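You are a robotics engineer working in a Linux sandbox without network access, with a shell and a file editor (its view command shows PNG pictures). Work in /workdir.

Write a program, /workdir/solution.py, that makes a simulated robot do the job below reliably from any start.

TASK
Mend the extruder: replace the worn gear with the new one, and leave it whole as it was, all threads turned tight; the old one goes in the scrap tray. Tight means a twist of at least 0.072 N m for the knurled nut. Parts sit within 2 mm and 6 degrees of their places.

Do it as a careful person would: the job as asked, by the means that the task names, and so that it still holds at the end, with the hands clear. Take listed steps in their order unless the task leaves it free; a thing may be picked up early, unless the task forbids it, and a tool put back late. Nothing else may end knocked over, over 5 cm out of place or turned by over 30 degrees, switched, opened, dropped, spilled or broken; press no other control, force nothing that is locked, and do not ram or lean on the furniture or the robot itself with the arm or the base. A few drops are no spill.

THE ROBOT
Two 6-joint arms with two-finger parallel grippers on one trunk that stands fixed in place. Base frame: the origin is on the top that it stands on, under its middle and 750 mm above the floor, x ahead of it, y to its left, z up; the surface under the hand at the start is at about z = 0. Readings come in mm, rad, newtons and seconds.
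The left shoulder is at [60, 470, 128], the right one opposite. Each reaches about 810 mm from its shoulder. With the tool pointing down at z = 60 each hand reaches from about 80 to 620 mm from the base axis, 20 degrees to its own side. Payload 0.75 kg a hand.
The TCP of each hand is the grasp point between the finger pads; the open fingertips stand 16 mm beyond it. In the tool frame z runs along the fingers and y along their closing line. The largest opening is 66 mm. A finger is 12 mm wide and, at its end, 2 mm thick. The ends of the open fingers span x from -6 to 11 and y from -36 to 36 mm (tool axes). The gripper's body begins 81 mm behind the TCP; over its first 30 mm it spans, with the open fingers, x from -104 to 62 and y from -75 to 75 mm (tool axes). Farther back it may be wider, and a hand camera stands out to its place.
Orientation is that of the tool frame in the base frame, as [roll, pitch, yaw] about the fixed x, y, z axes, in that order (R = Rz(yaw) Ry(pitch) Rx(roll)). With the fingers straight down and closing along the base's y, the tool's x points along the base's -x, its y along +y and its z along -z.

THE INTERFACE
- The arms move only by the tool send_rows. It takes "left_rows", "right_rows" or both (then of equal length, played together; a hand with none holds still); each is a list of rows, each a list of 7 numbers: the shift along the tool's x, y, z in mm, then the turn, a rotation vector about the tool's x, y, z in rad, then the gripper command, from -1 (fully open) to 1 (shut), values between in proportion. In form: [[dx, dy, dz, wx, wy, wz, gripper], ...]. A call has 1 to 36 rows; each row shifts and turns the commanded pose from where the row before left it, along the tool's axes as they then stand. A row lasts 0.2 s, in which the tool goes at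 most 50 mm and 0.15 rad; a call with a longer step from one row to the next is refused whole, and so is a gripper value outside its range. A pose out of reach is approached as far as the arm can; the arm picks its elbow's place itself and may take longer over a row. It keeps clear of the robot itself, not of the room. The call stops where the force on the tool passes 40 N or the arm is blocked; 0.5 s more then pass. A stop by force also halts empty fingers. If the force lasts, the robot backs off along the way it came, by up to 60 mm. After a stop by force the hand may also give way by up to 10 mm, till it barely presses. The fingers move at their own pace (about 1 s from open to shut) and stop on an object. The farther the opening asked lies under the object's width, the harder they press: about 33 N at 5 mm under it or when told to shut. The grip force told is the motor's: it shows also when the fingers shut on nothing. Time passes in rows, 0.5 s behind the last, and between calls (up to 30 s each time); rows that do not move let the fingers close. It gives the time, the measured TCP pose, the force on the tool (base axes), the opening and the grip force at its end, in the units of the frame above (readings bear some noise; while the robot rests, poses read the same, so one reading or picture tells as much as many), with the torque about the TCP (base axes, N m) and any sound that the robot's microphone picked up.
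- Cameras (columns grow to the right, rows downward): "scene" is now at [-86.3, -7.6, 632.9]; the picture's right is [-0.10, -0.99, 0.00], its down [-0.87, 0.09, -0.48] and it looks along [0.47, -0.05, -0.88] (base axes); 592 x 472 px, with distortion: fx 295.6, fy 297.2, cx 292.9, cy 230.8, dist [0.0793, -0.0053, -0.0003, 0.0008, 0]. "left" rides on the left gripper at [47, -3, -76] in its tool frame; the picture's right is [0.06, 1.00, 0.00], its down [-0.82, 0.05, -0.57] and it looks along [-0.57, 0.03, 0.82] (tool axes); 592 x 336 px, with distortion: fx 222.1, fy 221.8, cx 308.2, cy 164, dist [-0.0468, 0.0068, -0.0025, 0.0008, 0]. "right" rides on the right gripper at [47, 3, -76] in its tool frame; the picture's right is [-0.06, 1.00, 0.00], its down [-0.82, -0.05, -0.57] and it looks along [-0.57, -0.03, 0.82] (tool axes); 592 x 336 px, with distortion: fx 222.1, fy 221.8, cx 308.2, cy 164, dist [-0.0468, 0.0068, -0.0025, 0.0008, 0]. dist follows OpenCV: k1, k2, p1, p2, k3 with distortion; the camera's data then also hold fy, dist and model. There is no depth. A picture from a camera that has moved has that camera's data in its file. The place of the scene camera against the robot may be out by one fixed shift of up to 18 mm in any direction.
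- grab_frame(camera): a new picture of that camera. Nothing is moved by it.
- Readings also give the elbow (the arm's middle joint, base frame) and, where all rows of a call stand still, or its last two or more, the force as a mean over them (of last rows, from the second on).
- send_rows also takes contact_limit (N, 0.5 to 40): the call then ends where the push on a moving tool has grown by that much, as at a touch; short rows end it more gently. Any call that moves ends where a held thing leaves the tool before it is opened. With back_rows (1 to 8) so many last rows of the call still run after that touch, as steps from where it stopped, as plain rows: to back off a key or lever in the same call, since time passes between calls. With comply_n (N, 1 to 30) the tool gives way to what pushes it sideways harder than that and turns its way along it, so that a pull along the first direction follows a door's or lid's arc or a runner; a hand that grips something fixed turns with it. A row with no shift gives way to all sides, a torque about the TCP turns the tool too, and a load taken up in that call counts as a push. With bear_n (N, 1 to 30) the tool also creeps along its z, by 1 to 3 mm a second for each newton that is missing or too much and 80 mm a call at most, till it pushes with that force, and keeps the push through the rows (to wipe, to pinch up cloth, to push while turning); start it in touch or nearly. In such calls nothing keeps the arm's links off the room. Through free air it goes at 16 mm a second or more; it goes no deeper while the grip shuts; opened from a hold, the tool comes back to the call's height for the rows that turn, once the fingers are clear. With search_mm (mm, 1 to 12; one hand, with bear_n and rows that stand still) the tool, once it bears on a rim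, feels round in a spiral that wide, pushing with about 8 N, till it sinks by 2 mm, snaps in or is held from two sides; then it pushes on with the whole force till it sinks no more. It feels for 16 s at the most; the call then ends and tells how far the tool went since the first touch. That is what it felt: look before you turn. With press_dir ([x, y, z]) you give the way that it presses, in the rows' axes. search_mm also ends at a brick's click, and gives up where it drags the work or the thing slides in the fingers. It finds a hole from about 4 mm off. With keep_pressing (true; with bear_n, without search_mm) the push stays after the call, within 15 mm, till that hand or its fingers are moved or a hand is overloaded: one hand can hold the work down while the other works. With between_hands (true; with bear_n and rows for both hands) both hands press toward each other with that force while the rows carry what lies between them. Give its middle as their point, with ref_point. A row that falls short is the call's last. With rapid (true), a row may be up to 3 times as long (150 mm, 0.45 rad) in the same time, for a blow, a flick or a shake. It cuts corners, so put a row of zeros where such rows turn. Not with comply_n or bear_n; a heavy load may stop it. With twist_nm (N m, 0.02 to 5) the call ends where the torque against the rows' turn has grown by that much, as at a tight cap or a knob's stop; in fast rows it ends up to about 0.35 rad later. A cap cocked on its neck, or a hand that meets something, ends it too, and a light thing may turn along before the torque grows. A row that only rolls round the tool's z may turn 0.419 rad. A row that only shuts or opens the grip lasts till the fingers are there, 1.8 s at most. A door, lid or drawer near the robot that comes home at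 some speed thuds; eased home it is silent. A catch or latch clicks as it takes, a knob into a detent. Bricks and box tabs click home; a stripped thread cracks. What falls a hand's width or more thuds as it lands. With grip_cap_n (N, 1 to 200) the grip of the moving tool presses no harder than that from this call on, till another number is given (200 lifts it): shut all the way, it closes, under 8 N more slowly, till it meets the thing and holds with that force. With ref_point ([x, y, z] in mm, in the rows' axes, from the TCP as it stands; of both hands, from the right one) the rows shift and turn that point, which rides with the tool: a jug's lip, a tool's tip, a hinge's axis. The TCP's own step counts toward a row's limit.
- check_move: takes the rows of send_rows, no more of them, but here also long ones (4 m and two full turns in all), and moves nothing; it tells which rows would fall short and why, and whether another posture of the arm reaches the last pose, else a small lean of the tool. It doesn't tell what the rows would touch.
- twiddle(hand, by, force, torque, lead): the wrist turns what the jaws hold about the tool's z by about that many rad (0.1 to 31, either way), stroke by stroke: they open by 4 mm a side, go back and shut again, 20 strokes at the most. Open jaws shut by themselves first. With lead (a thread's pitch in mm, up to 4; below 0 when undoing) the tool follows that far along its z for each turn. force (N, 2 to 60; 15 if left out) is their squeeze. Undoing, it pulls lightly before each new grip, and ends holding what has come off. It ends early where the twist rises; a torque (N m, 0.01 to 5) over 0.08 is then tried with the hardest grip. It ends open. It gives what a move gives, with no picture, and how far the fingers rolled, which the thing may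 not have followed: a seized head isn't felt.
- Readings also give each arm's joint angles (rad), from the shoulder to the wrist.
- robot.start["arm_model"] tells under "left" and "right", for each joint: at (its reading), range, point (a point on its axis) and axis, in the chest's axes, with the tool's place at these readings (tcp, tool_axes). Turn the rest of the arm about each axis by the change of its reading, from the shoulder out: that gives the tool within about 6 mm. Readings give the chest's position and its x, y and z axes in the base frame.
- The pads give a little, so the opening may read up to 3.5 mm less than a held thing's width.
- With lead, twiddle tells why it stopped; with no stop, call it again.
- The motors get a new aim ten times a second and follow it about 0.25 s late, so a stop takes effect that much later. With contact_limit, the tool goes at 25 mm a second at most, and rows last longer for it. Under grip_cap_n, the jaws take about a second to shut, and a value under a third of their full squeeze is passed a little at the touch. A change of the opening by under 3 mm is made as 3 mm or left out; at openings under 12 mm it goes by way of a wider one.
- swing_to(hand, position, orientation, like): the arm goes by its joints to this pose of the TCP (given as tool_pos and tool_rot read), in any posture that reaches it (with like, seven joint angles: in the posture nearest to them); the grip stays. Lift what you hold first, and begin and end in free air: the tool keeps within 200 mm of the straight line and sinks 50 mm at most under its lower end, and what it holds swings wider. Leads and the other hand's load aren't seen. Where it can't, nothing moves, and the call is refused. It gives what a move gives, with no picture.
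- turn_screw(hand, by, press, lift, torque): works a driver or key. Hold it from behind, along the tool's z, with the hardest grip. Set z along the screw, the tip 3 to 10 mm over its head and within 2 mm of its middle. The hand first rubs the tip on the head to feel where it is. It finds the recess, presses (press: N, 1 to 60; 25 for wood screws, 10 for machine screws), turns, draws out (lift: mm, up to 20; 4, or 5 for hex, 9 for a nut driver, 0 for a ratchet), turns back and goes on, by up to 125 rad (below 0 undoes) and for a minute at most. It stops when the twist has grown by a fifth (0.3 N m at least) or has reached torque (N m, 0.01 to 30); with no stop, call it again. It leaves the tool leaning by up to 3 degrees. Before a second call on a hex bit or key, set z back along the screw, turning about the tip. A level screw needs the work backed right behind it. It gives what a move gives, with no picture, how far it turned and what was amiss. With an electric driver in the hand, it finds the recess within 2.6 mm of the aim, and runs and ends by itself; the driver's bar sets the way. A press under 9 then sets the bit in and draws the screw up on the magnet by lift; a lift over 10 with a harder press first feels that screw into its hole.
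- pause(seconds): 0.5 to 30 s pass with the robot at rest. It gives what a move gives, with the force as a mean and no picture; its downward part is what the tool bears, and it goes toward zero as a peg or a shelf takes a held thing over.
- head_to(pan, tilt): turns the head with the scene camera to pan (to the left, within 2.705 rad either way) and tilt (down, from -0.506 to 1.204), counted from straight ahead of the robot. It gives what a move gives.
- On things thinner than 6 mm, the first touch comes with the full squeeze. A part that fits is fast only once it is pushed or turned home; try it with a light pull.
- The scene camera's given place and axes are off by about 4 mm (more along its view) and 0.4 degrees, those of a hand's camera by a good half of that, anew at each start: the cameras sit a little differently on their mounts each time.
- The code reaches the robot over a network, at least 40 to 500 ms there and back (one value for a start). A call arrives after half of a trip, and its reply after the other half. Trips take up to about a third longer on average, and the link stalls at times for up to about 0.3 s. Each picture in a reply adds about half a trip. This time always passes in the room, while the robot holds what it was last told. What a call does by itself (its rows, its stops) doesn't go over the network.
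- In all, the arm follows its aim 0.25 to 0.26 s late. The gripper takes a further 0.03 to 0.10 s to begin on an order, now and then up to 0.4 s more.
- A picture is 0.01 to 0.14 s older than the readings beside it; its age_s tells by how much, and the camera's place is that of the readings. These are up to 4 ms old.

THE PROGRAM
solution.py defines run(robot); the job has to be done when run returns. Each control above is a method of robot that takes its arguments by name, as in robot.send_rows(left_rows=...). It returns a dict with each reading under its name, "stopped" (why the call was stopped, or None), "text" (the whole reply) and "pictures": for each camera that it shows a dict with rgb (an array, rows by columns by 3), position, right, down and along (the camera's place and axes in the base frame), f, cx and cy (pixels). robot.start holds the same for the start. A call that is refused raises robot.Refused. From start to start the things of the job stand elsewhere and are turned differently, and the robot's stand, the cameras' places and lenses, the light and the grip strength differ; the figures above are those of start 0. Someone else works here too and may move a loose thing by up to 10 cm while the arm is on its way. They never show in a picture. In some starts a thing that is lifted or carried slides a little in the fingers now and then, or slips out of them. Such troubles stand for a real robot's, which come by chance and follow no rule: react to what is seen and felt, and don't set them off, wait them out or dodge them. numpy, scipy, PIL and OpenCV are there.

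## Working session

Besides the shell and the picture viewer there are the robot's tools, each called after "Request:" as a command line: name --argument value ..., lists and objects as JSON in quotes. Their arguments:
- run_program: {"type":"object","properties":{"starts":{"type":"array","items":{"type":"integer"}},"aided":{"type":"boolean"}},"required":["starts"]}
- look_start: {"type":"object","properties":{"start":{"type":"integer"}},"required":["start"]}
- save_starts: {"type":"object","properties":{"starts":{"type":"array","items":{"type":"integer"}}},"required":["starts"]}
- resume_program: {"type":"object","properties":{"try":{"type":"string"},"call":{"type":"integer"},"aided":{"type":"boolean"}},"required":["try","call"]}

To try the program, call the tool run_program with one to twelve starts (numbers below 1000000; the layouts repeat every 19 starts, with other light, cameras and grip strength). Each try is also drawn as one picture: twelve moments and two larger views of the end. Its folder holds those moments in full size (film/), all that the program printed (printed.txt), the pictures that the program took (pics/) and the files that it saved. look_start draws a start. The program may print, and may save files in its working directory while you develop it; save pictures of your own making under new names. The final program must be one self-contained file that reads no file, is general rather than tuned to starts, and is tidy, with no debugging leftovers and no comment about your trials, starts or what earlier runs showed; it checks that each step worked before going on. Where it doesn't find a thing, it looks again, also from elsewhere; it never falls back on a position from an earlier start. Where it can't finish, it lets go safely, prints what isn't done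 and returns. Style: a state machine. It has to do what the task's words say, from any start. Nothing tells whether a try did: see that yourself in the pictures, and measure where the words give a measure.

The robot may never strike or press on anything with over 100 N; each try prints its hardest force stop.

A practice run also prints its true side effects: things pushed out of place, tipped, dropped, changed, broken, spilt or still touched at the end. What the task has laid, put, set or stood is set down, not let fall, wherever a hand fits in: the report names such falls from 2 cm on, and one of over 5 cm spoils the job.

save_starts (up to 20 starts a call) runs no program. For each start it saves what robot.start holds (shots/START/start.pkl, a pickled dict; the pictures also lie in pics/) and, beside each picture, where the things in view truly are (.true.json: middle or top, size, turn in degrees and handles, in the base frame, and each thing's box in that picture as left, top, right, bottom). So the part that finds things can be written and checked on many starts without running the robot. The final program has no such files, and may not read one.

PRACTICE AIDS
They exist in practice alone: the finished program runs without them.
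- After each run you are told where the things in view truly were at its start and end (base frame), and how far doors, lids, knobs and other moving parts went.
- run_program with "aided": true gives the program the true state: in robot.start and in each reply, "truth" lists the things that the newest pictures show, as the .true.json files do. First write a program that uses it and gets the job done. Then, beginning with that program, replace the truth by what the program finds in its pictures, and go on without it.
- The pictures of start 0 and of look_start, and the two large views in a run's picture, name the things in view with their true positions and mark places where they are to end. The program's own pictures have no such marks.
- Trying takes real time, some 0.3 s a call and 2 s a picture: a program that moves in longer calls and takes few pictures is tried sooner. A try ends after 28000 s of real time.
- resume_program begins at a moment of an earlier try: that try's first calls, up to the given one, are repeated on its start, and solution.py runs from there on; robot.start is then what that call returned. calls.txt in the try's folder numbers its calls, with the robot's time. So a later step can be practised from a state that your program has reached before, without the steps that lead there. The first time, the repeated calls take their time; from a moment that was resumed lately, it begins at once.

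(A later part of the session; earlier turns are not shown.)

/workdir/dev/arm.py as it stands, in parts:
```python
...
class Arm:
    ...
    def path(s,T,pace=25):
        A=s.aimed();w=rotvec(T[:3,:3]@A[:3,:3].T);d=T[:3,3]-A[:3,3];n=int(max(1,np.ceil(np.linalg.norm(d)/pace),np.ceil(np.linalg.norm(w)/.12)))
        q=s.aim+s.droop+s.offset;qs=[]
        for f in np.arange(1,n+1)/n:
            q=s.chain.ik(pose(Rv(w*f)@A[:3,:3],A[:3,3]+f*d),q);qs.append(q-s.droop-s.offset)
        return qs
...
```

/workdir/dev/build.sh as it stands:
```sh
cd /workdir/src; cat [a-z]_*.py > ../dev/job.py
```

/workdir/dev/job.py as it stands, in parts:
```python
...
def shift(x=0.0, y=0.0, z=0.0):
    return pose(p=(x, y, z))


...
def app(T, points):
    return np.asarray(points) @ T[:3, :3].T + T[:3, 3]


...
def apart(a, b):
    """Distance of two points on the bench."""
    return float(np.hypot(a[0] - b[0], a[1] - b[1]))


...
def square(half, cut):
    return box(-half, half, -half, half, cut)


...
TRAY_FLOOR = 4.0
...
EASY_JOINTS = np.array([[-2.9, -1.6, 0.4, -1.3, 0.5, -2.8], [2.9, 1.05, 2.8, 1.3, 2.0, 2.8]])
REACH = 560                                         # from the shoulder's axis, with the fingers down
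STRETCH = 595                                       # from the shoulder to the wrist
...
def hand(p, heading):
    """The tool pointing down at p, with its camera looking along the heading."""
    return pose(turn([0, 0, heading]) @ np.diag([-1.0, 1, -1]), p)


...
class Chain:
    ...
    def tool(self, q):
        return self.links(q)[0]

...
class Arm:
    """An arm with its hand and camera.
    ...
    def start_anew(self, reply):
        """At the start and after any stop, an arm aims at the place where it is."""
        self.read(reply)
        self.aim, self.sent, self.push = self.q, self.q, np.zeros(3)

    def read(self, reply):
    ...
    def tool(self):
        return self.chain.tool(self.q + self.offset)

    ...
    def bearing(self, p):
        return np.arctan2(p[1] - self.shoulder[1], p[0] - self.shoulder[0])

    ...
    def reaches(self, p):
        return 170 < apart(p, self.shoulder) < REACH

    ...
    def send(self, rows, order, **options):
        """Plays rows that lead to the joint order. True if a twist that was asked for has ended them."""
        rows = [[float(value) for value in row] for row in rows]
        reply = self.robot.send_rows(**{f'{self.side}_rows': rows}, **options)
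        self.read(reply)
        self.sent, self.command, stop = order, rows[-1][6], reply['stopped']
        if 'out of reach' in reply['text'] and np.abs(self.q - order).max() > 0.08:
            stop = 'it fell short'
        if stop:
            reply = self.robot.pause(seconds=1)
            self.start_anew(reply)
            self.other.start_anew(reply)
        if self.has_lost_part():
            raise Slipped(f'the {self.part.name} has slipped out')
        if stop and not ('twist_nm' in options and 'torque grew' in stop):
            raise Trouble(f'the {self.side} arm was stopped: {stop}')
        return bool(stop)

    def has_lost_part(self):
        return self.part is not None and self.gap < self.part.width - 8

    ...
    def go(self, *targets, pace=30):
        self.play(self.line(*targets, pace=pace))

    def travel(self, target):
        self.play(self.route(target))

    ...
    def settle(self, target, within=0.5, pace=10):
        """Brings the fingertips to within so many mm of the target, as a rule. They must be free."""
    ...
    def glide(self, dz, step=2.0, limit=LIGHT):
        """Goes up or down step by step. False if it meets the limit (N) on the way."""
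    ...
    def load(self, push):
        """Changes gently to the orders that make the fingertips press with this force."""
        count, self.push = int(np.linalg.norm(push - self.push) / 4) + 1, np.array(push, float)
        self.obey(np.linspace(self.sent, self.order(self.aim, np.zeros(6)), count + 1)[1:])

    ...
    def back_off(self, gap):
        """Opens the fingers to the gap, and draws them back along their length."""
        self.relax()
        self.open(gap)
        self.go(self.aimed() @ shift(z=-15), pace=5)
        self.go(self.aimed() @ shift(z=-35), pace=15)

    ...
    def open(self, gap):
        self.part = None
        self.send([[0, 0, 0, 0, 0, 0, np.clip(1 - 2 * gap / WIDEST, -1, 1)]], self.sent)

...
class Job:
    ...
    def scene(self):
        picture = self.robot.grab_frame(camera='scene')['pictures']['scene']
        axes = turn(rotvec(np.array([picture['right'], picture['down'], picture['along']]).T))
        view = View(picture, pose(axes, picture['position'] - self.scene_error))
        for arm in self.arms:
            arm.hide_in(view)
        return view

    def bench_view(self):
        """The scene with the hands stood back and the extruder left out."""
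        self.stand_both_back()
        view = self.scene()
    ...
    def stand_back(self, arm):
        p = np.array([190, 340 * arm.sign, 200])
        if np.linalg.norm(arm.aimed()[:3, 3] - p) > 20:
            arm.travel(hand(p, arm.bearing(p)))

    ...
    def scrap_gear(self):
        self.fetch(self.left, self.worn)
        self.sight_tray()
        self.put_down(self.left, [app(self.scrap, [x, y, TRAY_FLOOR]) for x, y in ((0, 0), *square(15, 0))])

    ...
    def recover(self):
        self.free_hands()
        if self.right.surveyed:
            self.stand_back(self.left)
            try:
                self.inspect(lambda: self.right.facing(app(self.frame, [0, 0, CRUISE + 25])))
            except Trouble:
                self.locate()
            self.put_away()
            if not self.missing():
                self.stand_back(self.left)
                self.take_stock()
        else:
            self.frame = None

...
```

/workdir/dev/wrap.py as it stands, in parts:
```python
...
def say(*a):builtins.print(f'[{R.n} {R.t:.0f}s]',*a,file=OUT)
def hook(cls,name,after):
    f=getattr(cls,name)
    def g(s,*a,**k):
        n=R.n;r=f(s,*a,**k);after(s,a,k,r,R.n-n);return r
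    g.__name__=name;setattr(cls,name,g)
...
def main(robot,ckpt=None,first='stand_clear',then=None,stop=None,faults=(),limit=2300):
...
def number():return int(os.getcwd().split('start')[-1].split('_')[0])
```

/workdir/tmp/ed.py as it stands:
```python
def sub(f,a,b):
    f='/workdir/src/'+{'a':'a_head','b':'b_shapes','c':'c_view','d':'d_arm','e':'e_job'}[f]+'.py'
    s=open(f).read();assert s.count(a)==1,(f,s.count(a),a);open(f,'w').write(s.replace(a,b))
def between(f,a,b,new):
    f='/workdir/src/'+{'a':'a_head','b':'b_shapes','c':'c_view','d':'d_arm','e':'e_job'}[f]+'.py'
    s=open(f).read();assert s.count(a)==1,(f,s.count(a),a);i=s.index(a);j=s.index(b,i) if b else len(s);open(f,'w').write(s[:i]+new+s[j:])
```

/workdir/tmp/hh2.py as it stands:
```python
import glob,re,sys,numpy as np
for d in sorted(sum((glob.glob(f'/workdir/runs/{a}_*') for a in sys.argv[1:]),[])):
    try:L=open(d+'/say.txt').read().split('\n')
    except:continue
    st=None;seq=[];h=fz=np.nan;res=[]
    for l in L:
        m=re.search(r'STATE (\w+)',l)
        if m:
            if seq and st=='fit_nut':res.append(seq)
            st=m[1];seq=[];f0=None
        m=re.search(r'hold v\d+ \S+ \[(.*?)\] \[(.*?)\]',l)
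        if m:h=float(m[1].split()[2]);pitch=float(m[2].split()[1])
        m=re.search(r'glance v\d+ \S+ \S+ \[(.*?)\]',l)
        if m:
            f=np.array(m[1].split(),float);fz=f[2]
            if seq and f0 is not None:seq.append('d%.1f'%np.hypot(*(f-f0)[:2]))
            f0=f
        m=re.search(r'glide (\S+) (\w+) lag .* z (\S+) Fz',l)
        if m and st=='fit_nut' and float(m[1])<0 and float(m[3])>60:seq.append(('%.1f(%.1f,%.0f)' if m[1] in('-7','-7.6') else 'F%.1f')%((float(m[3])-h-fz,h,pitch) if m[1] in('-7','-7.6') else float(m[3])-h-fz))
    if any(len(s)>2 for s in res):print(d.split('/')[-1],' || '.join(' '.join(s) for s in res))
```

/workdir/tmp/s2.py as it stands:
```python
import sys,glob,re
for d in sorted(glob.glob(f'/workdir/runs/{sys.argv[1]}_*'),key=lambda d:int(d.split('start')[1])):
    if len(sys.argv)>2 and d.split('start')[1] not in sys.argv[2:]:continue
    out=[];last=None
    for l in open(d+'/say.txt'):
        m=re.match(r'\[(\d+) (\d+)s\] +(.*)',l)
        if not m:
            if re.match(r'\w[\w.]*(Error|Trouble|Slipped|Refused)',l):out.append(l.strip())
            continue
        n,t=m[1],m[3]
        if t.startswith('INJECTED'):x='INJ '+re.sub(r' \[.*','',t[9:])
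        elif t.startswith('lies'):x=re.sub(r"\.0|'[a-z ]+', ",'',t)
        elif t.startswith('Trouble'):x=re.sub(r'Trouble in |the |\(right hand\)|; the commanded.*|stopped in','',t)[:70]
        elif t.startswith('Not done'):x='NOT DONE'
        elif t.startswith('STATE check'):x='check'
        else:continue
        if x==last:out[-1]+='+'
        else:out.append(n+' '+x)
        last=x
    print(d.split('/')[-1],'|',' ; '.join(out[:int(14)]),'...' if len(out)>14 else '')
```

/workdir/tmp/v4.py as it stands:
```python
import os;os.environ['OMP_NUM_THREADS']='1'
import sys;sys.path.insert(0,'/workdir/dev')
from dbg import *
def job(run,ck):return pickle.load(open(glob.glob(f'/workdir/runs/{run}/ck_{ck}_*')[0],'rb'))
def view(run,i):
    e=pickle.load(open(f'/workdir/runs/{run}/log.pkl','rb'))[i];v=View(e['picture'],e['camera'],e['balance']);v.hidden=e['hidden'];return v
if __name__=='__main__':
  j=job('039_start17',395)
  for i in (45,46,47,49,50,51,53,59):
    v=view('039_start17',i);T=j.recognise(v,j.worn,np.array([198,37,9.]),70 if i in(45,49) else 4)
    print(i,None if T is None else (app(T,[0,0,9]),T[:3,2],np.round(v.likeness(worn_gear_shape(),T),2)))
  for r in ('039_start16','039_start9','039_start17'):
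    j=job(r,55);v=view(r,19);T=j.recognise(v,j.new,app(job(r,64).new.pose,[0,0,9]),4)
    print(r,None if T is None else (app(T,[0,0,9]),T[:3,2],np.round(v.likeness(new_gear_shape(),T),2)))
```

View /workdir/tmp/a.png

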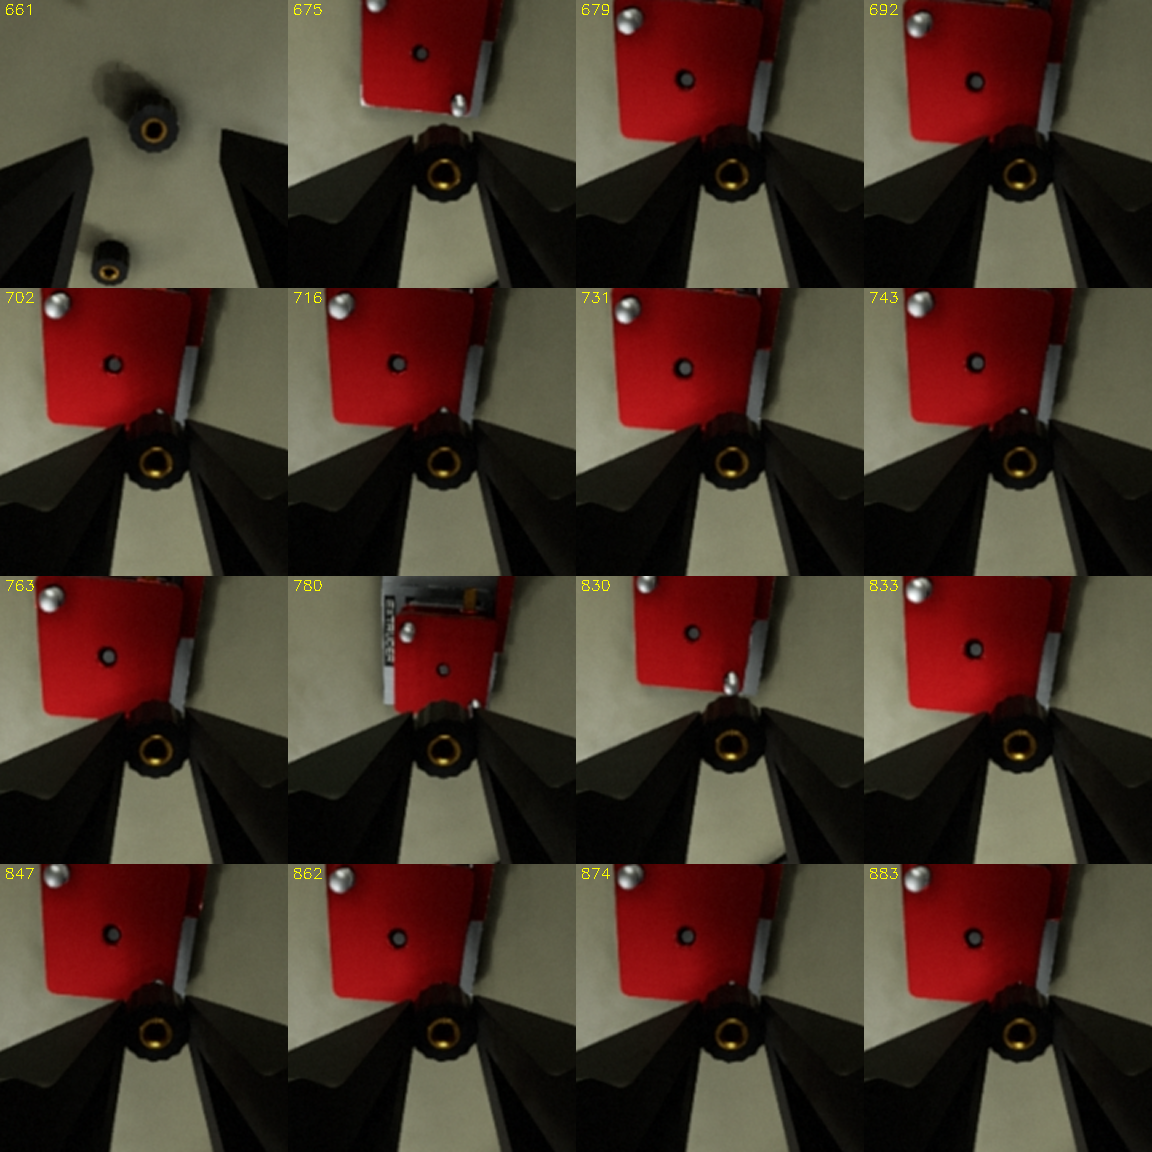

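```bash
cd /workdir/tmp; python3 - <<'E'
from ed import *
sub('d',"return 170 < apart(p, self.shoulder) < REACH","return NEAREST < apart(p, self.shoulder) < REACH")
sub('d',"REACH = 560                                         # from","NEAREST, REACH = 200, 560                           # from")
sub('d',"""            self.other.start_anew(reply)
""","""            self.other.start_anew(reply)
            if 'force' in stop:
                self.droop = np.zeros(6)
""")
sub('d',"""    def has_lost_part(self):
""","""    def realign(self):
        \"\"\"Gives the last order anew as a pose, since rows that fall a little short are dropped without a word.\"\"\"
        T, before = self.chain.tool(self.sent), self.q
        angles = Rotation.from_matrix(T[:3, :3]).as_euler('xyz')
        self.read(self.robot.swing_to(hand=self.side, position=T[:3, 3].tolist(), orientation=angles.tolist(),
                                      like=np.insert(self.q, 2, 0).tolist()))
        self.droop = self.droop + self.q - before

    def has_lost_part(self):
""")
sub('e',"""        if self.right.surveyed:
            self.stand_back(self.left)
            try:
""","""        for arm in self.arms:
            self.stand_back(arm)
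            with suppress(self.robot.Refused):
                arm.realign()
        if self.right.surveyed:
            try:
""")
sub('e',"""[app(self.scrap, [x, y, TRAY_FLOOR]) for x, y in ((0, 0), *square(15, 0))]""","""[app(self.scrap, [0, 0, TRAY_FLOOR]) - [back, 0, 0] for back in range(0, 29, 7)]""")
E
cd ..; sh dev/build.sh; python3 tmp/smoke.py; grep -n "square(" dev/job.py | head -3; grep -n "reaches(" dev/job.py
cat > solution.py <<'E'
import sys;sys.path.insert(0,'/workdir/dev')
from job import *
np.set_printoptions(precision=1,suppress=True,linewidth=200)
def run(robot):
    a,b=Arm(robot,'right'),Arm(robot,'left');a.other,b.other=b,a;a.command=1
    def show(w):print(w,'droop',a.droop*1000,'q-aim',(a.q-a.aim)*1000,'at',a.tool()[:3,3],'left',b.tool()[:3,3],robot.pause(seconds=.5)['left_tool_pos'])
    show('start');print(a.glide(-18,2,15));show('glided');a.back_off(60)
    p=np.array([190,-340,200]);T=hand(p,a.bearing(p));a.travel(T);show('back');a.settle(T,1);a.settle(T,1);show('settled')
    for k in range(2):
        a.realign();b.realign();show('realigned');a.go(shift(z=20)@T,T);show('moved');a.settle(T,1);show('settled')
E
```

```text
undefined set()
attrs set()
unused {'__init__', 'run'}
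long lines []
146:def square(half, cut):
185:    plate = Solid('red', z + 0.3, z + 8.8, np.array(square(20.9, 2)) + [x, y])
192:              Solid('steel', FOOT_TOP, 18, square(26, 1.5), weight=0),
665:    def reaches(self, p):
1295:                if arm.reaches(T[:3, 3]) and arm.room(T) > 15:
1415:                  and all(apart(p, other) > 60 for other in others) and all(arm.reaches(p) for arm in arms)]
```

Request:
resume_program --try "052_start131" --call 326

```text
start 131: the program ran to its end; ended at 503 s after 39 calls; force stops 0; side effects: none; picture: runs/057_start131/film.png
truly, at the start (base frame, mm): extruder middle [129.0, -244.0, 46.0], turned -142.0 degrees; extruder cover middle [129.0, -244.0, 77.0], turned -142.0 degrees; new gear middle [210.0, -11.0, 13.0], turned -88.0 degrees; knurled nut middle [132.0, -222.0, 89.0], turned -142.0 degrees; knurled nut middle [126.0, -266.0, 89.0], turned -142.0 degrees; scrap top [226.0, 137.0, 4.0], turned -107.0 degrees; insert press knob middle [416.0, -20.0, 230.0], slid to -0.0 (shut 0.0, open 75.0); leaflet middle [376.0, -265.0, 169.0], turned -90.0 degrees; bench power supply output button middle [405.0, 148.0, 85.0], slid to -0.0 (shut 0.0, open 3.0); spares tray middle [212.0, -65.0, 5.0], turned -88.0 degrees; soldering iron middle [325.0, -490.0, 39.0], turned -90.0 degrees; scrap tray middle [226.0, 137.0, 10.0], turned -107.0 degrees; test fan middle [319.0, 190.0, 42.0], turned to 0.0 degrees (shut 0.0, open 360.0); soldering iron cord middle [306.0, -428.0, 6.0]; iron rest middle [300.0, -490.0, 24.0], turned -90.0 degrees; bench power supply volts dial middle [399.0, 222.0, 75.0], turned to 0.0 degrees (shut 0.0, open 180.0)
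truly, at the end (base frame, mm): extruder middle [129.0, -244.0, 46.0], turned -143.0 degrees; extruder cover middle [11.0, -296.0, 5.0], turned 16.0 degrees; new gear middle [210.0, -11.0, 13.0], turned -88.0 degrees; knurled nut middle [96.0, -118.0, 7.0], turned 113.0 degrees; knurled nut middle [20.0, -181.0, 7.0], turned -160.0 degrees; worn gear middle [129.0, -244.0, 63.0], turned -143.0 degrees; scrap top [226.0, 137.0, 4.0], turned -107.0 degrees; pasted board middle [225.0, 350.0, 6.0], turned -86.0 degrees; battery cell middle [220.0, 275.0, 9.0], turned 0.0 degrees; leaflet middle [376.0, -265.0, 169.0], turned -90.0 degrees; battery cell middle [210.0, 240.0, 9.0], turned 0.0 degrees; cell charger test button middle [330.0, 390.0, 25.0], slid to -0.0 (shut 0.0, open 3.0); rough bracket middle [220.0, 470.0, 21.0], turned -90.0 degrees; soldering iron cord middle [306.0, -428.0, 6.0]; soldering iron middle [325.0, -490.0, 39.0], turned -90.0 degrees; test fan middle [319.0, 190.0, 42.0], turned to 0.0 degrees (shut 0.0, open 360.0)
truly, parts that move: insert press knob slides from 0 (shut) to 75 (open) mm: -0 at the start, -0 to -0 on the way, -0 at the end; bench power supply output button slides from 0 (shut) to 3 (open) mm: -0 at the start, -0 to -0 on the way, -0 at the end; test fan turns from 0 (shut) to 360 (open) degrees: 0 at the start, 0 to 0 on the way, 0 at the end; bench power supply volts dial turns from 0 (shut) to 180 (open) degrees: 0 at the start, 0 to 0 on the way, 0 at the end; cell charger test button slides from 0 (shut) to 3 (open) mm: -0 at the start, -0 to -0 on the way, -0 at the end; reflow hot plate start button slides from 0 (shut) to 3 (open) mm: -0 at the start, -0 to -0 on the way, -0 at the end
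start droop [0. 0. 0. 0. 0. 0.] q-aim [0. 0. 0. 0. 0. 0.] at [  13.6 -292.5   17. ] left [179.1 338.8 200.3] [179.1, 338.8, 200.3]
True
glided droop [0. 0. 0. 0. 0. 0.] q-aim [  0.2 -71.8 -23.9   9.6  94.3 -12.7] at [  13.6 -292.6   17. ] left [179.1 338.8 200.3] [179.1, 338.8, 200.3]
back droop [0. 0. 0. 0. 0. 0.] q-aim [  3.3   1.1 -51.6   8.7  60.4   6.9] at [ 187.3 -339.4  215.3] left [179.1 338.8 200.3] [179.1, 338.8, 200.3]
settled droop [  1.6  -0.8 -52.7   8.   58.6   0.5] q-aim [ 0.4 -1.  -3.7 -0.4  0.7 -0.1] at [ 190.4 -339.6  201.3] left [179.1 338.8 200.3] [179.1, 338.8, 200.3]
realigned droop [ 0.3 -0.2  2.7  2.8  2.6 -0.3] q-aim [ -0.9  -0.4  51.7  -5.6 -55.3  -0.9] at [ 190.7 -341.1  184.6] left [178.9 338.9 199.6] [178.8, 339.0, 199.4]
moved droop [ 0.3 -0.2  2.7  2.8  2.6 -0.3] q-aim [-4.8 -0.9  7.6 -1.6 -1.7 -5.3] at [ 189.9 -341.8  197.9] left [178.9 338.9 199.6] [178.7, 339.1, 199.2]
settled droop [-4.4  0.8  9.4  1.7  1.8 -5.7] q-aim [ 1.7  3.7 -2.3  0.6  1.6  1.1] at [ 190.  -339.4  200. ] left [178.9 338.9 199.6] [178.5, 339.2, 198.8]
realigned droop [-2.1  1.8  8.7  1.7  1.4 -3.4] q-aim [ 3.9  4.7 -2.9  0.6  1.2  3.3] at [ 189.9 -338.9  200. ] left [178.5 339.3 198.6] [178.5, 339.3, 198.5]
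moved droop [-2.1  1.8  8.7  1.7  1.4 -3.4] q-aim [ 3.2  2.4  1.2  0.6 -2.6  2.6] at [ 189.8 -339.2  199.2] left [178.5 339.3 198.6] [178.3, 339.4, 198.5]
settled droop [ 0.1  3.1 12.   2.2 -0.7 -1.6] q-aim [ 2.8  1.6  4.   0.6 -2.6  2.2] at [ 189.4 -339.7  198.5] left [178.5 339.3 198.6] [178.2, 339.4, 198.3]
```

```bash
cd /workdir; cat > tmp/harness.py <<'E'
import sys,os;sys.path.insert(0,'/workdir/dev')
import wrap as W
F={61:(('fool','fit_gear',1,'frame',75,0,0),('drop',0,1,0.7,0)),
   55:(('fool','scrap_gear',1,'scrap',0,45,0),('fool','fit_nut',1,0,40,25,0))}
def run(robot):
    W.hook(W.Arm,'realign',lambda s,a,k,r,n:W.say(' realign',s.side,s.droop*1000,s.part and s.part.name,s.gap))
    W.main(robot, faults=F.get(W.number(),()), limit=2900)
E
cp tmp/harness.py solution.py
```

```text
(no output)
```

Request:
run_program --starts '[131,127,128,61,55]' --aided true

```text
start 131: the program ran to its end; ended at 1226 s after 893 calls; force stops 0; side effects: none; picture: runs/058_start131/film.png
truly, at the start (base frame, mm): extruder middle [129.0, -244.0, 46.0], turned -142.0 degrees; extruder cover middle [129.0, -244.0, 77.0], turned -142.0 degrees; new gear middle [210.0, -11.0, 13.0], turned -88.0 degrees; knurled nut middle [132.0, -222.0, 89.0], turned -142.0 degrees; knurled nut middle [126.0, -266.0, 89.0], turned -142.0 degrees; scrap top [226.0, 137.0, 4.0], turned -107.0 degrees; insert press knob middle [416.0, -20.0, 230.0], slid to -0.0 (shut 0.0, open 75.0); leaflet middle [376.0, -265.0, 169.0], turned -90.0 degrees; bench power supply output button middle [405.0, 148.0, 85.0], slid to -0.0 (shut 0.0, open 3.0); spares tray middle [212.0, -65.0, 5.0], turned -88.0 degrees; soldering iron middle [325.0, -490.0, 39.0],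 turned -90.0 degrees; scrap tray middle [226.0, 137.0, 10.0], turned -107.0 degrees; test fan middle [319.0, 190.0, 42.0], turned to 0.0 degrees (shut 0.0, open 360.0); soldering iron cord middle [306.0, -428.0, 6.0]; iron rest middle [300.0, -490.0, 24.0], turned -90.0 degrees; bench power supply volts dial middle [399.0, 222.0, 75.0], turned to 0.0 degrees (shut 0.0, open 180.0)
truly, at the end (base frame, mm): extruder middle [127.0, -244.0, 46.0], turned -146.0 degrees; extruder cover middle [127.0, -244.0, 77.0], turned -146.0 degrees; knurled nut middle [131.0, -223.0, 89.0], turned 48.0 degrees; knurled nut middle [123.0, -266.0, 89.0], turned 160.0 degrees; worn gear middle [227.0, 134.0, 13.0], turned 117.0 degrees; scrap top [226.0, 137.0, 4.0], turned -107.0 degrees; pasted board middle [225.0, 350.0, 6.0], turned -86.0 degrees; battery cell middle [220.0, 275.0, 9.0], turned 0.0 degrees; leaflet middle [376.0, -265.0, 169.0], turned -90.0 degrees; battery cell middle [210.0, 240.0, 9.0], turned 0.0 degrees; cell charger test button middle [330.0, 390.0, 25.0], slid to -0.0 (shut 0.0, open 3.0); rough bracket middle [220.0, 470.0, 21.0], turned -90.0 degrees; soldering iron cord middle [306.0, -428.0, 6.0]; soldering iron middle [325.0, -490.0, 39.0], turned -90.0 degrees; test fan middle [319.0, 190.0, 42.0], turned to 0.0 degrees (shut 0.0, open 360.0); reflow hot plate start button middle [252.0, 525.0, 28.0], slid to -0.0 (shut 0.0, open 3.0)
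truly, parts that move: insert press knob slides from 0 (shut) to 75 (open) mm: -0 at the start, -0 to -0 on the way, -0 at the end; bench power supply output button slides from 0 (shut) to 3 (open) mm: -0 at the start, -0 to -0 on the way, -0 at the end; test fan turns from 0 (shut) to 360 (open) degrees: 0 at the start, 0 to 0 on the way, 0 at the end; bench power supply volts dial turns from 0 (shut) to 180 (open) degrees: 0 at the start, 0 to 0 on the way, 0 at the end; cell charger test button slides from 0 (shut) to 3 (open) mm: -0 at the start, -0 to -0 on the way, -0 at the end; reflow hot plate start button slides from 0 (shut) to 3 (open) mm: -0 at the start, -0 to -0 on the way, -0 at the end; bench power supply power switch turns from -7 (shut) to 7 (open) degrees: -7 at the start, -7 to -7 on the way, -7 at the end; heat insert press power switch turns from -7 (shut) to 7 (open) degrees: -7 at the start, -7 to -7 on the way, -7 at the end

start 127: the program ran to its end; ended at 1763 s after 956 calls; force stops 0; side effects: none; picture: runs/058_start127/film.png
truly, at the start (base frame, mm): extruder middle [73.0, -197.0, 46.0], turned -86.0 degrees; extruder cover middle [73.0, -197.0, 77.0], turned -86.0 degrees; new gear middle [209.0, 26.0, 13.0], turned -98.0 degrees; knurled nut middle [56.0, -183.0, 89.0], turned -86.0 degrees; knurled nut middle [89.0, -212.0, 89.0], turned -86.0 degrees; scrap top [236.0, 191.0, 4.0], turned -101.0 degrees; leaflet middle [376.0, -215.0, 169.0], turned -90.0 degrees; soldering iron middle [325.0, -440.0, 39.0], turned -90.0 degrees; cell charger test button middle [330.0, 440.0, 25.0], slid to -0.0 (shut 0.0, open 3.0); cell charger middle [400.0, 440.0, 17.0], turned -90.0 degrees; soldering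 iron cord middle [306.0, -378.0, 6.0]; iron rest middle [300.0, -440.0, 24.0], turned -90.0 degrees; bench power supply volts dial middle [399.0, 272.0, 75.0], turned to 0.0 degrees (shut 0.0, open 180.0); reflow hot plate start button middle [252.0, 575.0, 28.0], slid to -0.0 (shut 0.0, open 3.0); bench power supply power switch middle [403.0, 290.0, 28.0], turned to -7.0 degrees (shut -7.0, open 7.0); rough bracket middle [220.0, 520.0, 21.0], turned -90.0 degrees
truly, at the end (base frame, mm): extruder middle [76.0, -195.0, 46.0], turned -89.0 degrees; extruder cover middle [76.0, -195.0, 77.0], turned -88.0 degrees; knurled nut middle [60.0, -180.0, 89.0], turned 8.0 degrees; knurled nut middle [92.0, -210.0, 89.0], turned 36.0 degrees; worn gear middle [215.0, 189.0, 13.0], turned 141.0 degrees; scrap top [236.0, 190.0, 4.0], turned -101.0 degrees; battery cell middle [220.0, 325.0, 9.0], turned 0.0 degrees; battery cell middle [210.0, 290.0, 9.0], turned 0.0 degrees; pasted board middle [225.0, 400.0, 6.0], turned -86.0 degrees; soldering iron middle [325.0, -440.0, 39.0], turned -90.0 degrees; leaflet middle [376.0, -215.0, 169.0], turned -90.0 degrees; soldering iron cord middle [306.0, -378.0, 6.0]; test fan middle [319.0, 240.0, 42.0], turned to 0.0 degrees (shut 0.0, open 360.0); iron rest middle [300.0, -440.0, 24.0], turned -90.0 degrees; cell charger test button middle [330.0, 440.0, 25.0], slid to -0.0 (shut 0.0, open 3.0); scrap tray middle [236.0, 190.0, 10.0], turned -101.0 degrees
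truly, parts that move: cell charger test button slides from 0 (shut) to 3 (open) mm: -0 at the start, -0 to -0 on the way, -0 at the end; bench power supply volts dial turns from 0 (shut) to 180 (open) degrees: 0 at the start, 0 to 0 on the way, 0 at the end; reflow hot plate start button slides from 0 (shut) to 3 (open) mm: -0 at the start, -0 to -0 on the way, -0 at the end; bench power supply power switch turns from -7 (shut) to 7 (open) degrees: -7 at the start, -7 to -7 on the way, -7 at the end; test fan turns from 0 (shut) to 360 (open) degrees: 0 at the start, 0 to 0 on the way, 0 at the end; bench power supply output button slides from 0 (shut) to 3 (open) mm: -0 at the start, -0 to -0 on the way, -0 at the end; insert press knob slides from 0 (shut) to 75 (open) mm: -0 at the start, -0 to -0 on the way, -0 at the end; fume extractor power switch turns from -7 (shut) to 7 (open) degrees: -7 at the start, -7 to -7 on the way, -7 at the end

start 128: the program ran to its end; ended at 1305 s after 927 calls; force stops 0; side effects: none; picture: runs/058_start128/film.png
truly, at the start (base frame, mm): extruder middle [160.0, -192.0, 46.0], turned -142.0 degrees; extruder cover middle [160.0, -192.0, 77.0], turned -142.0 degrees; new gear middle [198.0, 60.0, 13.0], turned -90.0 degrees; knurled nut middle [162.0, -171.0, 89.0], turned -142.0 degrees; knurled nut middle [157.0, -214.0, 89.0], turned -142.0 degrees; scrap top [202.0, 206.0, 4.0], turned -103.0 degrees; leaflet middle [376.0, -215.0, 169.0], turned -90.0 degrees; cell charger test button middle [330.0, 440.0, 25.0], slid to -0.0 (shut 0.0, open 3.0); soldering iron middle [325.0, -440.0, 39.0], turned -90.0 degrees; cell charger middle [400.0, 440.0, 17.0], turned -90.0 degrees; bench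 power supply volts dial middle [399.0, 272.0, 75.0], turned to 0.0 degrees (shut 0.0, open 180.0); soldering iron cord middle [306.0, -378.0, 6.0]; iron rest middle [300.0, -440.0, 24.0], turned -90.0 degrees; reflow hot plate start button middle [252.0, 575.0, 28.0], slid to -0.0 (shut 0.0, open 3.0); bench power supply power switch middle [403.0, 290.0, 28.0], turned to -7.0 degrees (shut -7.0, open 7.0); rough bracket middle [220.0, 520.0, 21.0], turned -90.0 degrees
truly, at the end (base frame, mm): extruder middle [159.0, -197.0, 46.0], turned -150.0 degrees; extruder cover middle [159.0, -198.0, 77.0], turned -151.0 degrees; knurled nut middle [165.0, -176.0, 89.0], turned -41.0 degrees; knurled nut middle [153.0, -218.0, 89.0], turned -132.0 degrees; worn gear middle [204.0, 205.0, 13.0], turned -153.0 degrees; scrap top [203.0, 206.0, 4.0], turned -103.0 degrees; battery cell middle [220.0, 325.0, 9.0], turned 0.0 degrees; battery cell middle [210.0, 290.0, 9.0], turned 0.0 degrees; pasted board middle [225.0, 400.0, 6.0], turned -86.0 degrees; soldering iron middle [325.0, -440.0, 39.0], turned -90.0 degrees; leaflet middle [376.0, -215.0, 169.0], turned -90.0 degrees; test fan middle [319.0, 240.0, 42.0], turned to 0.0 degrees (shut 0.0, open 360.0); soldering iron cord middle [306.0, -378.0, 6.0]; scrap tray middle [203.0, 206.0, 10.0], turned -103.0 degrees; iron rest middle [300.0, -440.0, 24.0], turned -90.0 degrees; cell charger test button middle [330.0, 440.0, 25.0], slid to -0.0 (shut 0.0, open 3.0)
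truly, parts that move: cell charger test button slides from 0 (shut) to 3 (open) mm: -0 at the start, -0 to -0 on the way, -0 at the end; bench power supply volts dial turns from 0 (shut) to 180 (open) degrees: 0 at the start, 0 to 0 on the way, 0 at the end; reflow hot plate start button slides from 0 (shut) to 3 (open) mm: -0 at the start, -0 to -0 on the way, -0 at the end; bench power supply power switch turns from -7 (shut) to 7 (open) degrees: -7 at the start, -7 to -7 on the way, -7 at the end; test fan turns from 0 (shut) to 360 (open) degrees: 0 at the start, 0 to 0 on the way, 0 at the end; bench power supply output button slides from 0 (shut) to 3 (open) mm: -0 at the start, -0 to -0 on the way, -0 at the end; insert press knob slides from 0 (shut) to 75 (open) mm: -0 at the start, -0 to -0 on the way, -0 at the end

start 61: the program ran to its end; ended at 1539 s after 1074 calls; force stops 0; side effects: none; picture: runs/058_start61/film.png
truly, at the start (base frame, mm): extruder middle [48.0, -234.0, 46.0], turned -87.0 degrees; extruder cover middle [48.0, -234.0, 77.0], turned -87.0 degrees; new gear middle [201.0, 40.0, 13.0], turned -103.0 degrees; knurled nut middle [32.0, -219.0, 89.0], turned -87.0 degrees; knurled nut middle [65.0, -248.0, 89.0], turned -87.0 degrees; scrap top [233.0, 211.0, 4.0], turned -88.0 degrees; leaflet middle [376.0, -215.0, 169.0], turned -90.0 degrees; cell charger test button middle [330.0, 440.0, 25.0], slid to -0.0 (shut 0.0, open 3.0); soldering iron middle [325.0, -440.0, 39.0], turned -90.0 degrees; cell charger middle [400.0, 440.0, 17.0], turned -90.0 degrees; soldering iron cord middle [306.0, -378.0, 6.0]; bench power supply volts dial middle [399.0, 272.0, 75.0], turned to 0.0 degrees (shut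 0.0, open 180.0); iron rest middle [300.0, -440.0, 24.0], turned -90.0 degrees; reflow hot plate start button middle [252.0, 575.0, 28.0], slid to -0.0 (shut 0.0, open 3.0); bench power supply power switch middle [403.0, 290.0, 28.0], turned to -7.0 degrees (shut -7.0, open 7.0); rough bracket middle [220.0, 520.0, 21.0], turned -90.0 degrees
truly, at the end (base frame, mm): extruder middle [54.0, -234.0, 46.0], turned -90.0 degrees; extruder cover middle [54.0, -234.0, 77.0], turned -89.0 degrees; knurled nut middle [39.0, -218.0, 89.0], turned 11.0 degrees; knurled nut middle [70.0, -250.0, 89.0], turned 103.0 degrees; worn gear middle [227.0, 211.0, 13.0], turned 124.0 degrees; scrap top [234.0, 211.0, 4.0], turned -88.0 degrees; battery cell middle [220.0, 325.0, 9.0], turned 0.0 degrees; battery cell middle [210.0, 290.0, 9.0], turned 0.0 degrees; soldering iron middle [325.0, -440.0, 39.0], turned -90.0 degrees; pasted board middle [225.0, 400.0, 6.0], turned -86.0 degrees; leaflet middle [376.0, -215.0, 169.0], turned -90.0 degrees; soldering iron cord middle [306.0, -378.0, 6.0]; test fan middle [319.0, 240.0, 42.0], turned to 0.0 degrees (shut 0.0, open 360.0); iron rest middle [300.0, -440.0, 24.0], turned -90.0 degrees; scrap tray middle [234.0, 211.0, 10.0], turned -88.0 degrees; cell charger test button middle [330.0, 440.0, 25.0], slid to -0.0 (shut 0.0, open 3.0)
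truly, parts that move: cell charger test button slides from 0 (shut) to 3 (open) mm: -0 at the start, -0 to -0 on the way, -0 at the end; bench power supply volts dial turns from 0 (shut) to 180 (open) degrees: 0 at the start, 0 to 0 on the way, 0 at the end; reflow hot plate start button slides from 0 (shut) to 3 (open) mm: -0 at the start, -0 to -0 on the way, -0 at the end; bench power supply power switch turns from -7 (shut) to 7 (open) degrees: -7 at the start, -7 to -7 on the way, -7 at the end; test fan turns from 0 (shut) to 360 (open) degrees: 0 at the start, 0 to 0 on the way, 0 at the end; bench power supply output button slides from 0 (shut) to 3 (open) mm: -0 at the start, -0 to -0 on the way, -0 at the end; insert press knob slides from 0 (shut) to 75 (open) mm: -0 at the start, -0 to -0 on the way, -0 at the end; fume extractor power switch turns from -7 (shut) to 7 (open) degrees: -7 at the start, -7 to -7 on the way, -7 at the end

start 55: the program ran to its end; ended at 1567 s after 1021 calls; force stops 0; side effects: none; picture: runs/058_start55/film.png
truly, at the start (base frame, mm): extruder middle [129.0, -244.0, 46.0], turned -142.0 degrees; extruder cover middle [129.0, -244.0, 77.0], turned -142.0 degrees; new gear middle [210.0, -10.0, 13.0], turned -88.0 degrees; knurled nut middle [132.0, -222.0, 89.0], turned -142.0 degrees; knurled nut middle [126.0, -266.0, 89.0], turned -142.0 degrees; scrap top [226.0, 137.0, 4.0], turned -107.0 degrees; leaflet middle [376.0, -265.0, 169.0], turned -90.0 degrees; soldering iron middle [325.0, -490.0, 39.0], turned -90.0 degrees; cell charger test button middle [330.0, 390.0, 25.0], slid to -0.0 (shut 0.0, open 3.0); cell charger middle [400.0, 390.0, 17.0], turned -90.0 degrees; soldering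 iron cord middle [306.0, -428.0, 6.0]; iron rest middle [300.0, -490.0, 24.0], turned -90.0 degrees; bench power supply volts dial middle [399.0, 222.0, 75.0], turned to 0.0 degrees (shut 0.0, open 180.0); rough bracket middle [220.0, 470.0, 21.0], turned -90.0 degrees; bench power supply power switch middle [403.0, 240.0, 28.0], turned to -7.0 degrees (shut -7.0, open 7.0); tip cleaner middle [440.0, -600.0, 20.0], turned -90.0 degrees
truly, at the end (base frame, mm): extruder middle [125.0, -240.0, 46.0], turned -147.0 degrees; extruder cover middle [125.0, -239.0, 77.0], turned -147.0 degrees; knurled nut middle [129.0, -218.0, 89.0], turned -50.0 degrees; knurled nut middle [120.0, -261.0, 89.0], turned -88.0 degrees; worn gear middle [225.0, 137.0, 13.0], turned 93.0 degrees; scrap top [226.0, 136.0, 4.0], turned -107.0 degrees; pasted board middle [225.0, 350.0, 6.0], turned -86.0 degrees; leaflet middle [376.0, -265.0, 169.0], turned -90.0 degrees; battery cell middle [220.0, 275.0, 9.0], turned 0.0 degrees; battery cell middle [210.0, 240.0, 9.0], turned 0.0 degrees; rough bracket middle [220.0, 470.0, 21.0], turned -90.0 degrees; soldering iron middle [325.0, -490.0, 39.0], turned -90.0 degrees; soldering iron cord middle [306.0, -428.0, 6.0]; test fan middle [319.0, 190.0, 42.0], turned to 0.0 degrees (shut 0.0, open 360.0); iron rest middle [300.0, -490.0, 24.0], turned -90.0 degrees; bench power supply volts dial middle [399.0, 222.0, 75.0], turned to 0.0 degrees (shut 0.0, open 180.0)
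truly, parts that move: cell charger test button slides from 0 (shut) to 3 (open) mm: -0 at the start, -0 to -0 on the way, -0 at the end; bench power supply volts dial turns from 0 (shut) to 180 (open) degrees: 0 at the start, 0 to 0 on the way, 0 at the end; bench power supply power switch turns from -7 (shut) to 7 (open) degrees: -7 at the start, -7 to -7 on the way, -7 at the end; test fan turns from 0 (shut) to 360 (open) degrees: 0 at the start, 0 to 0 on the way, 0 at the end; bench power supply output button slides from 0 (shut) to 3 (open) mm: -0 at the start, -0 to -0 on the way, -0 at the end; insert press knob slides from 0 (shut) to 75 (open) mm: -0 at the start, -0 to -0 on the way, -0 at the end; reflow hot plate start button slides from 0 (shut) to 3 (open) mm: -0 at the start, -0 to -0 on the way, -0 at the end; heat insert press power switch turns from -7 (shut) to 7 (open) degrees: -7 at the start, -7 to -7 on the way, -7 at the end
```

```bash
cd /workdir; sh dev/build.sh; cp dev/job.py solution.py; python3 tmp/s2.py 058; grep -H "realign\|INJECTED\|crack" runs/058_*/say.txt | cut -c1-170; python3 tmp/hh2.py 058; python3 - <<'E'
import pickle,glob,collections
for f in sorted(glob.glob('/workdir/runs/058*/calls.pkl')):
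    for n,k,kw,r in pickle.load(open(f,'rb')):
        for l in r.get('text','').split('\n'):
            if 'reach' in l or 'leant' in l or 'crack' in l:print(f.split('/')[3],n,k,l[:160])
E
```

```text
058_start55 | 404 INJ ('fool', 'scrap_gear', 1, 'scrap', 0, 45, 0) ; 422 scrap_gear: scrap tray is not where it was ; 675 INJ ('fool', 'fit_nut', 1, 0, 40, 25, 0) ; 682 fit_nut: knurled nut is not where it was ; 1005 check 
058_start61 | 182 INJ drop knurled nut ; 184 lies [([33, -219, 89], -88, 0), ([302, -182, 9], -4, 90)] ; 185 take_off_nut: knurled nut has slipped out ; 582 INJ ('fool', 'fit_gear', 1, 'frame', 75, 0, 0) ; 601 fit_gear: extruder is not where it was ; 1058 check 
058_start127 | 429 scrap_gear: worn gear is not where it was+ ; 940 check 
058_start128 | 911 check 
058_start131 | 877 check 
runs/058_start127/say.txt:[436 814s]  realign right [ 0.8  14.38 -1.71  0.67  9.34 -2.47] None 33.8
runs/058_start127/say.txt:[438 819s]  realign left [ 17.68  34.47   4.57 -29.76  -4.47  17.86] None 36.6
runs/058_start127/say.txt:[469 875s]  realign right [ 2.39 14.83 -3.31  0.65 10.4  -0.82] None 65.7
runs/058_start127/say.txt:[471 881s]  realign left [ 17.28  34.22   5.05 -29.78  -4.72  17.48] None 36.0
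runs/058_start55/say.txt:[404 616s] INJECTED ('fool', 'scrap_gear', 1, 'scrap', 0, 45, 0)
runs/058_start55/say.txt:[427 651s]  realign right [  2.16  27.37 -11.51 -10.88   7.5    3.35] None 33.8
runs/058_start55/say.txt:[429 659s]  realign left [-2.32 17.04  4.38 -5.97  2.03 -4.5 ] worn gear 16.3
runs/058_start55/say.txt:[675 1020s] INJECTED ('fool', 'fit_nut', 1, 0, 40, 25, 0)
runs/058_start55/say.txt:[690 1043s]  realign right [-7.3  11.39 11.   -2.71 -3.25 -6.18] None 36.2
runs/058_start55/say.txt:[691 1044s]  realign left [ 4.3  21.98  2.63  0.51  3.84  3.38] None 65.5
runs/058_start61/say.txt:[182 273s] INJECTED drop knurled nut [ 128.37 -275.96  100.05]
runs/058_start61/say.txt:[193 285s]  realign right [  2.05   1.57   3.04 -10.76   5.46   6.13] None 28.1
runs/058_start61/say.txt:[194 286s]  realign left [-2.39  6.05 -0.09 -3.15  2.06 -4.65] None 66.1
runs/058_start61/say.txt:[582 846s] INJECTED ('fool', 'fit_gear', 1, 'frame', 75, 0, 0)
runs/058_start61/say.txt:[607 886s]  realign right [11.64 13.16 19.18  0.    2.47  5.48] new gear 16.8
runs/058_start61/say.txt:[608 887s]  realign left [ 3.15 16.82  6.37 -2.49  0.73  1.4 ] None 33.9
058_start127 90.8(21.5,-1) d0.2 86.2(21.5,-1) F86.2 || 91.1(21.1,0) d0.1 86.2(21.4,-0) F86.1
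058_start128 90.1(19.7,-0) d0.1 85.9(19.5,-0) F85.9 || 90.1(20.4,-0) d0.3 85.9(20.6,-0) F85.8
058_start131 90.7(21.1,0) d0.3 86.5(21.1,0) F86.3 || 90.2(21.9,-1) d0.2 85.9(21.9,-0) F85.8
058_start55 91.0(21.0,-1) d0.4 86.6(20.9,-1) F86.5 || 90.9(18.6,-2) d0.2 86.2(18.7,-2) F86.2
058_start61 91.2(21.5,-1) d0.2 86.6(21.7,-1) F86.6 || 91.6(20.3,0) d0.2 86.8(20.6,0) F86.7
```

```bash
cd /workdir; awk -F'[][ ]' '$2>=405 && $2<=490' runs/058_start127/say.txt | grep -v "settle\|load\|glide" | cut -c1-260 | head -30; awk '$1>=626 && $1<=680{printf "%s:%.1f%s ",$1,$2-t,substr($4,1,1)} {t=$2}' runs/052_start128/calls.txt
```

```text
[410 763s]  hold v45 0.92 [ 6.14  0.2  27.69] [-0.   -3.75 -0.  ]
[421 781s]  put [188.79 -50.86  81.06] [ 0.05  0.05 -1.  ] [('extruder cover', [197.0, -320.0, 5.0], -179.0, 0), ('new gear', [209.0, 26.0, 13.0], -98.0, 0), ('knurled nut', [197.0, -170.0, 7.0], 125.0, 0), ('knurled nut', [189.0, -255.0, 7.0], 24.0, 0), ('wor
[421 781s] STATE scrap_gear [('extruder', [70.0, -199.0, 46.0], -154.0, 0), ('extruder cover', [197.0, -320.0, 5.0], -179.0, 0), ('new gear', [209.0, 26.0, 13.0], -98.0, 0), ('knurled nut', [197.0, -170.0, 7.0], 125.0, 0), ('knurled nut', [189.0, -255.0, 7.0],
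[429 803s] Trouble in scrap_gear: the worn gear is not where it was
[429 803s] STATE recover [('extruder', [70.0, -199.0, 46.0], -154.0, 0), ('extruder cover', [197.0, -320.0, 5.0], -179.0, 0), ('new gear', [209.0, 26.0, 13.0], -98.0, 0), ('knurled nut', [197.0, -170.0, 7.0], 125.0, 0), ('knurled nut', [189.0, -255.0, 7.0], 24
[436 814s]  realign right [ 0.8  14.38 -1.71  0.67  9.34 -2.47] None 33.8
[438 819s]  realign left [ 17.68  34.47   4.57 -29.76  -4.47  17.86] None 36.6
[441 823s]  glance v48 True 0.96 [  67.76 -201.95    0.28] -154.1
[441 823s] STATE search [('extruder', [70.0, -199.0, 46.0], -154.0, 0), ('extruder cover', [197.0, -320.0, 5.0], -179.0, 0), ('new gear', [209.0, 26.0, 13.0], -98.0, 0), ('knurled nut', [197.0, -170.0, 7.0], 125.0, 0), ('knurled nut', [189.0, -255.0, 7.0], 24.
[445 830s]  places [[201, -39], [129, -222], [6, -204], [196, -42], [97, -137], [136, -218], [-1, -185], [37, -266], [194, 315], [165, 288], [182, 232], [276, 254]]
[448 836s]  recognise ['v49'] worn gear (array([195.09, -42.4 ,  13.  ]), array([ 0., -0.,  1.]), [np.float64(1.31)])
[451 840s]  recognise ['v50'] worn gear (array([195.97, -42.06,  13.08]), array([0., 0., 1.]), [np.float64(1.24)])
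[451 840s] STATE scrap_gear [('extruder', [70.0, -199.0, 46.0], -154.0, 0), ('extruder cover', [197.0, -320.0, 5.0], -179.0, 0), ('new gear', [209.0, 26.0, 13.0], -98.0, 0), ('knurled nut', [197.0, -170.0, 7.0], 125.0, 0), ('knurled nut', [189.0, -255.0, 7.0],
[462 865s] Trouble in scrap_gear: the worn gear is not where it was
[462 865s] STATE recover [('extruder', [70.0, -199.0, 46.0], -154.0, 0), ('extruder cover', [197.0, -320.0, 5.0], -179.0, 0), ('new gear', [209.0, 26.0, 13.0], -98.0, 0), ('knurled nut', [197.0, -170.0, 7.0], 125.0, 0), ('knurled nut', [189.0, -255.0, 7.0], 24
[469 875s]  realign right [ 2.39 14.83 -3.31  0.65 10.4  -0.82] None 65.7
[471 881s]  realign left [ 17.28  34.22   5.05 -29.78  -4.72  17.48] None 36.0
[474 885s]  glance v54 True 0.97 [  67.94 -201.8     0.21] -154.0
[474 885s] STATE search [('extruder', [70.0, -199.0, 46.0], -154.0, 0), ('extruder cover', [197.0, -320.0, 5.0], -179.0, 0), ('new gear', [209.0, 26.0, 13.0], -98.0, 0), ('knurled nut', [197.0, -170.0, 7.0], 125.0, 0), ('knurled nut', [189.0, -255.0, 7.0], 24.
[478 891s]  places [[201, -39], [132, -219], [6, -204], [214, -46], [97, -137], [137, -218], [-1, -185], [38, -266], [194, 315], [181, 230], [176, 324], [165, 288]]
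[481 898s]  recognise ['v55'] worn gear (array([194.95, -42.36,  13.  ]), array([ 0., -0.,  1.]), [np.float64(1.21)])
[484 902s]  recognise ['v56'] worn gear (array([195.79, -41.98,  12.77]), array([ 0., -0.,  1.]), [np.float64(1.36)])
[484 902s] STATE scrap_gear [('extruder', [70.0, -199.0, 46.0], -154.0, 0), ('extruder cover', [197.0, -320.0, 5.0], -179.0, 0), ('new gear', [209.0, 26.0, 13.0], -98.0, 0), ('knurled nut', [197.0, -170.0, 7.0], 125.0, 0), ('knurled nut', [189.0, -255.0, 7.0],
626:1.1p 627:0.1g 628:2.0s 629:1.2s 630:0.8s 631:0.8s 632:0.8s 633:0.8s 634:0.8s 635:0.8s 636:0.9s 637:1.4s 638:1.2s 639:1.2p 640:0.1g 641:1.9s 642:1.3s 643:0.8s 644:0.8s 645:0.8s 646:0.8s 647:0.8s 648:1.5s 649:1.1p 650:0.1g 651:1.9s 652:1.2s 653:1.2s 654:1.3s 655:0.8s 656:0.8s 657:0.8s 658:0.8s 659:0.8s 660:0.8s 661:1.4s 662:1.1p 663:0.2g 664:1.9s 665:1.4s 666:1.2s 667:1.2s 668:1.2s 669:1.3s 670:1.2s 671:0.8s 672:0.8s 673:0.8s 674:0.9s 675:0.8s 676:1.4s 677:1.1p 678:0.1g 679:1.9s 680:1.2s 
```

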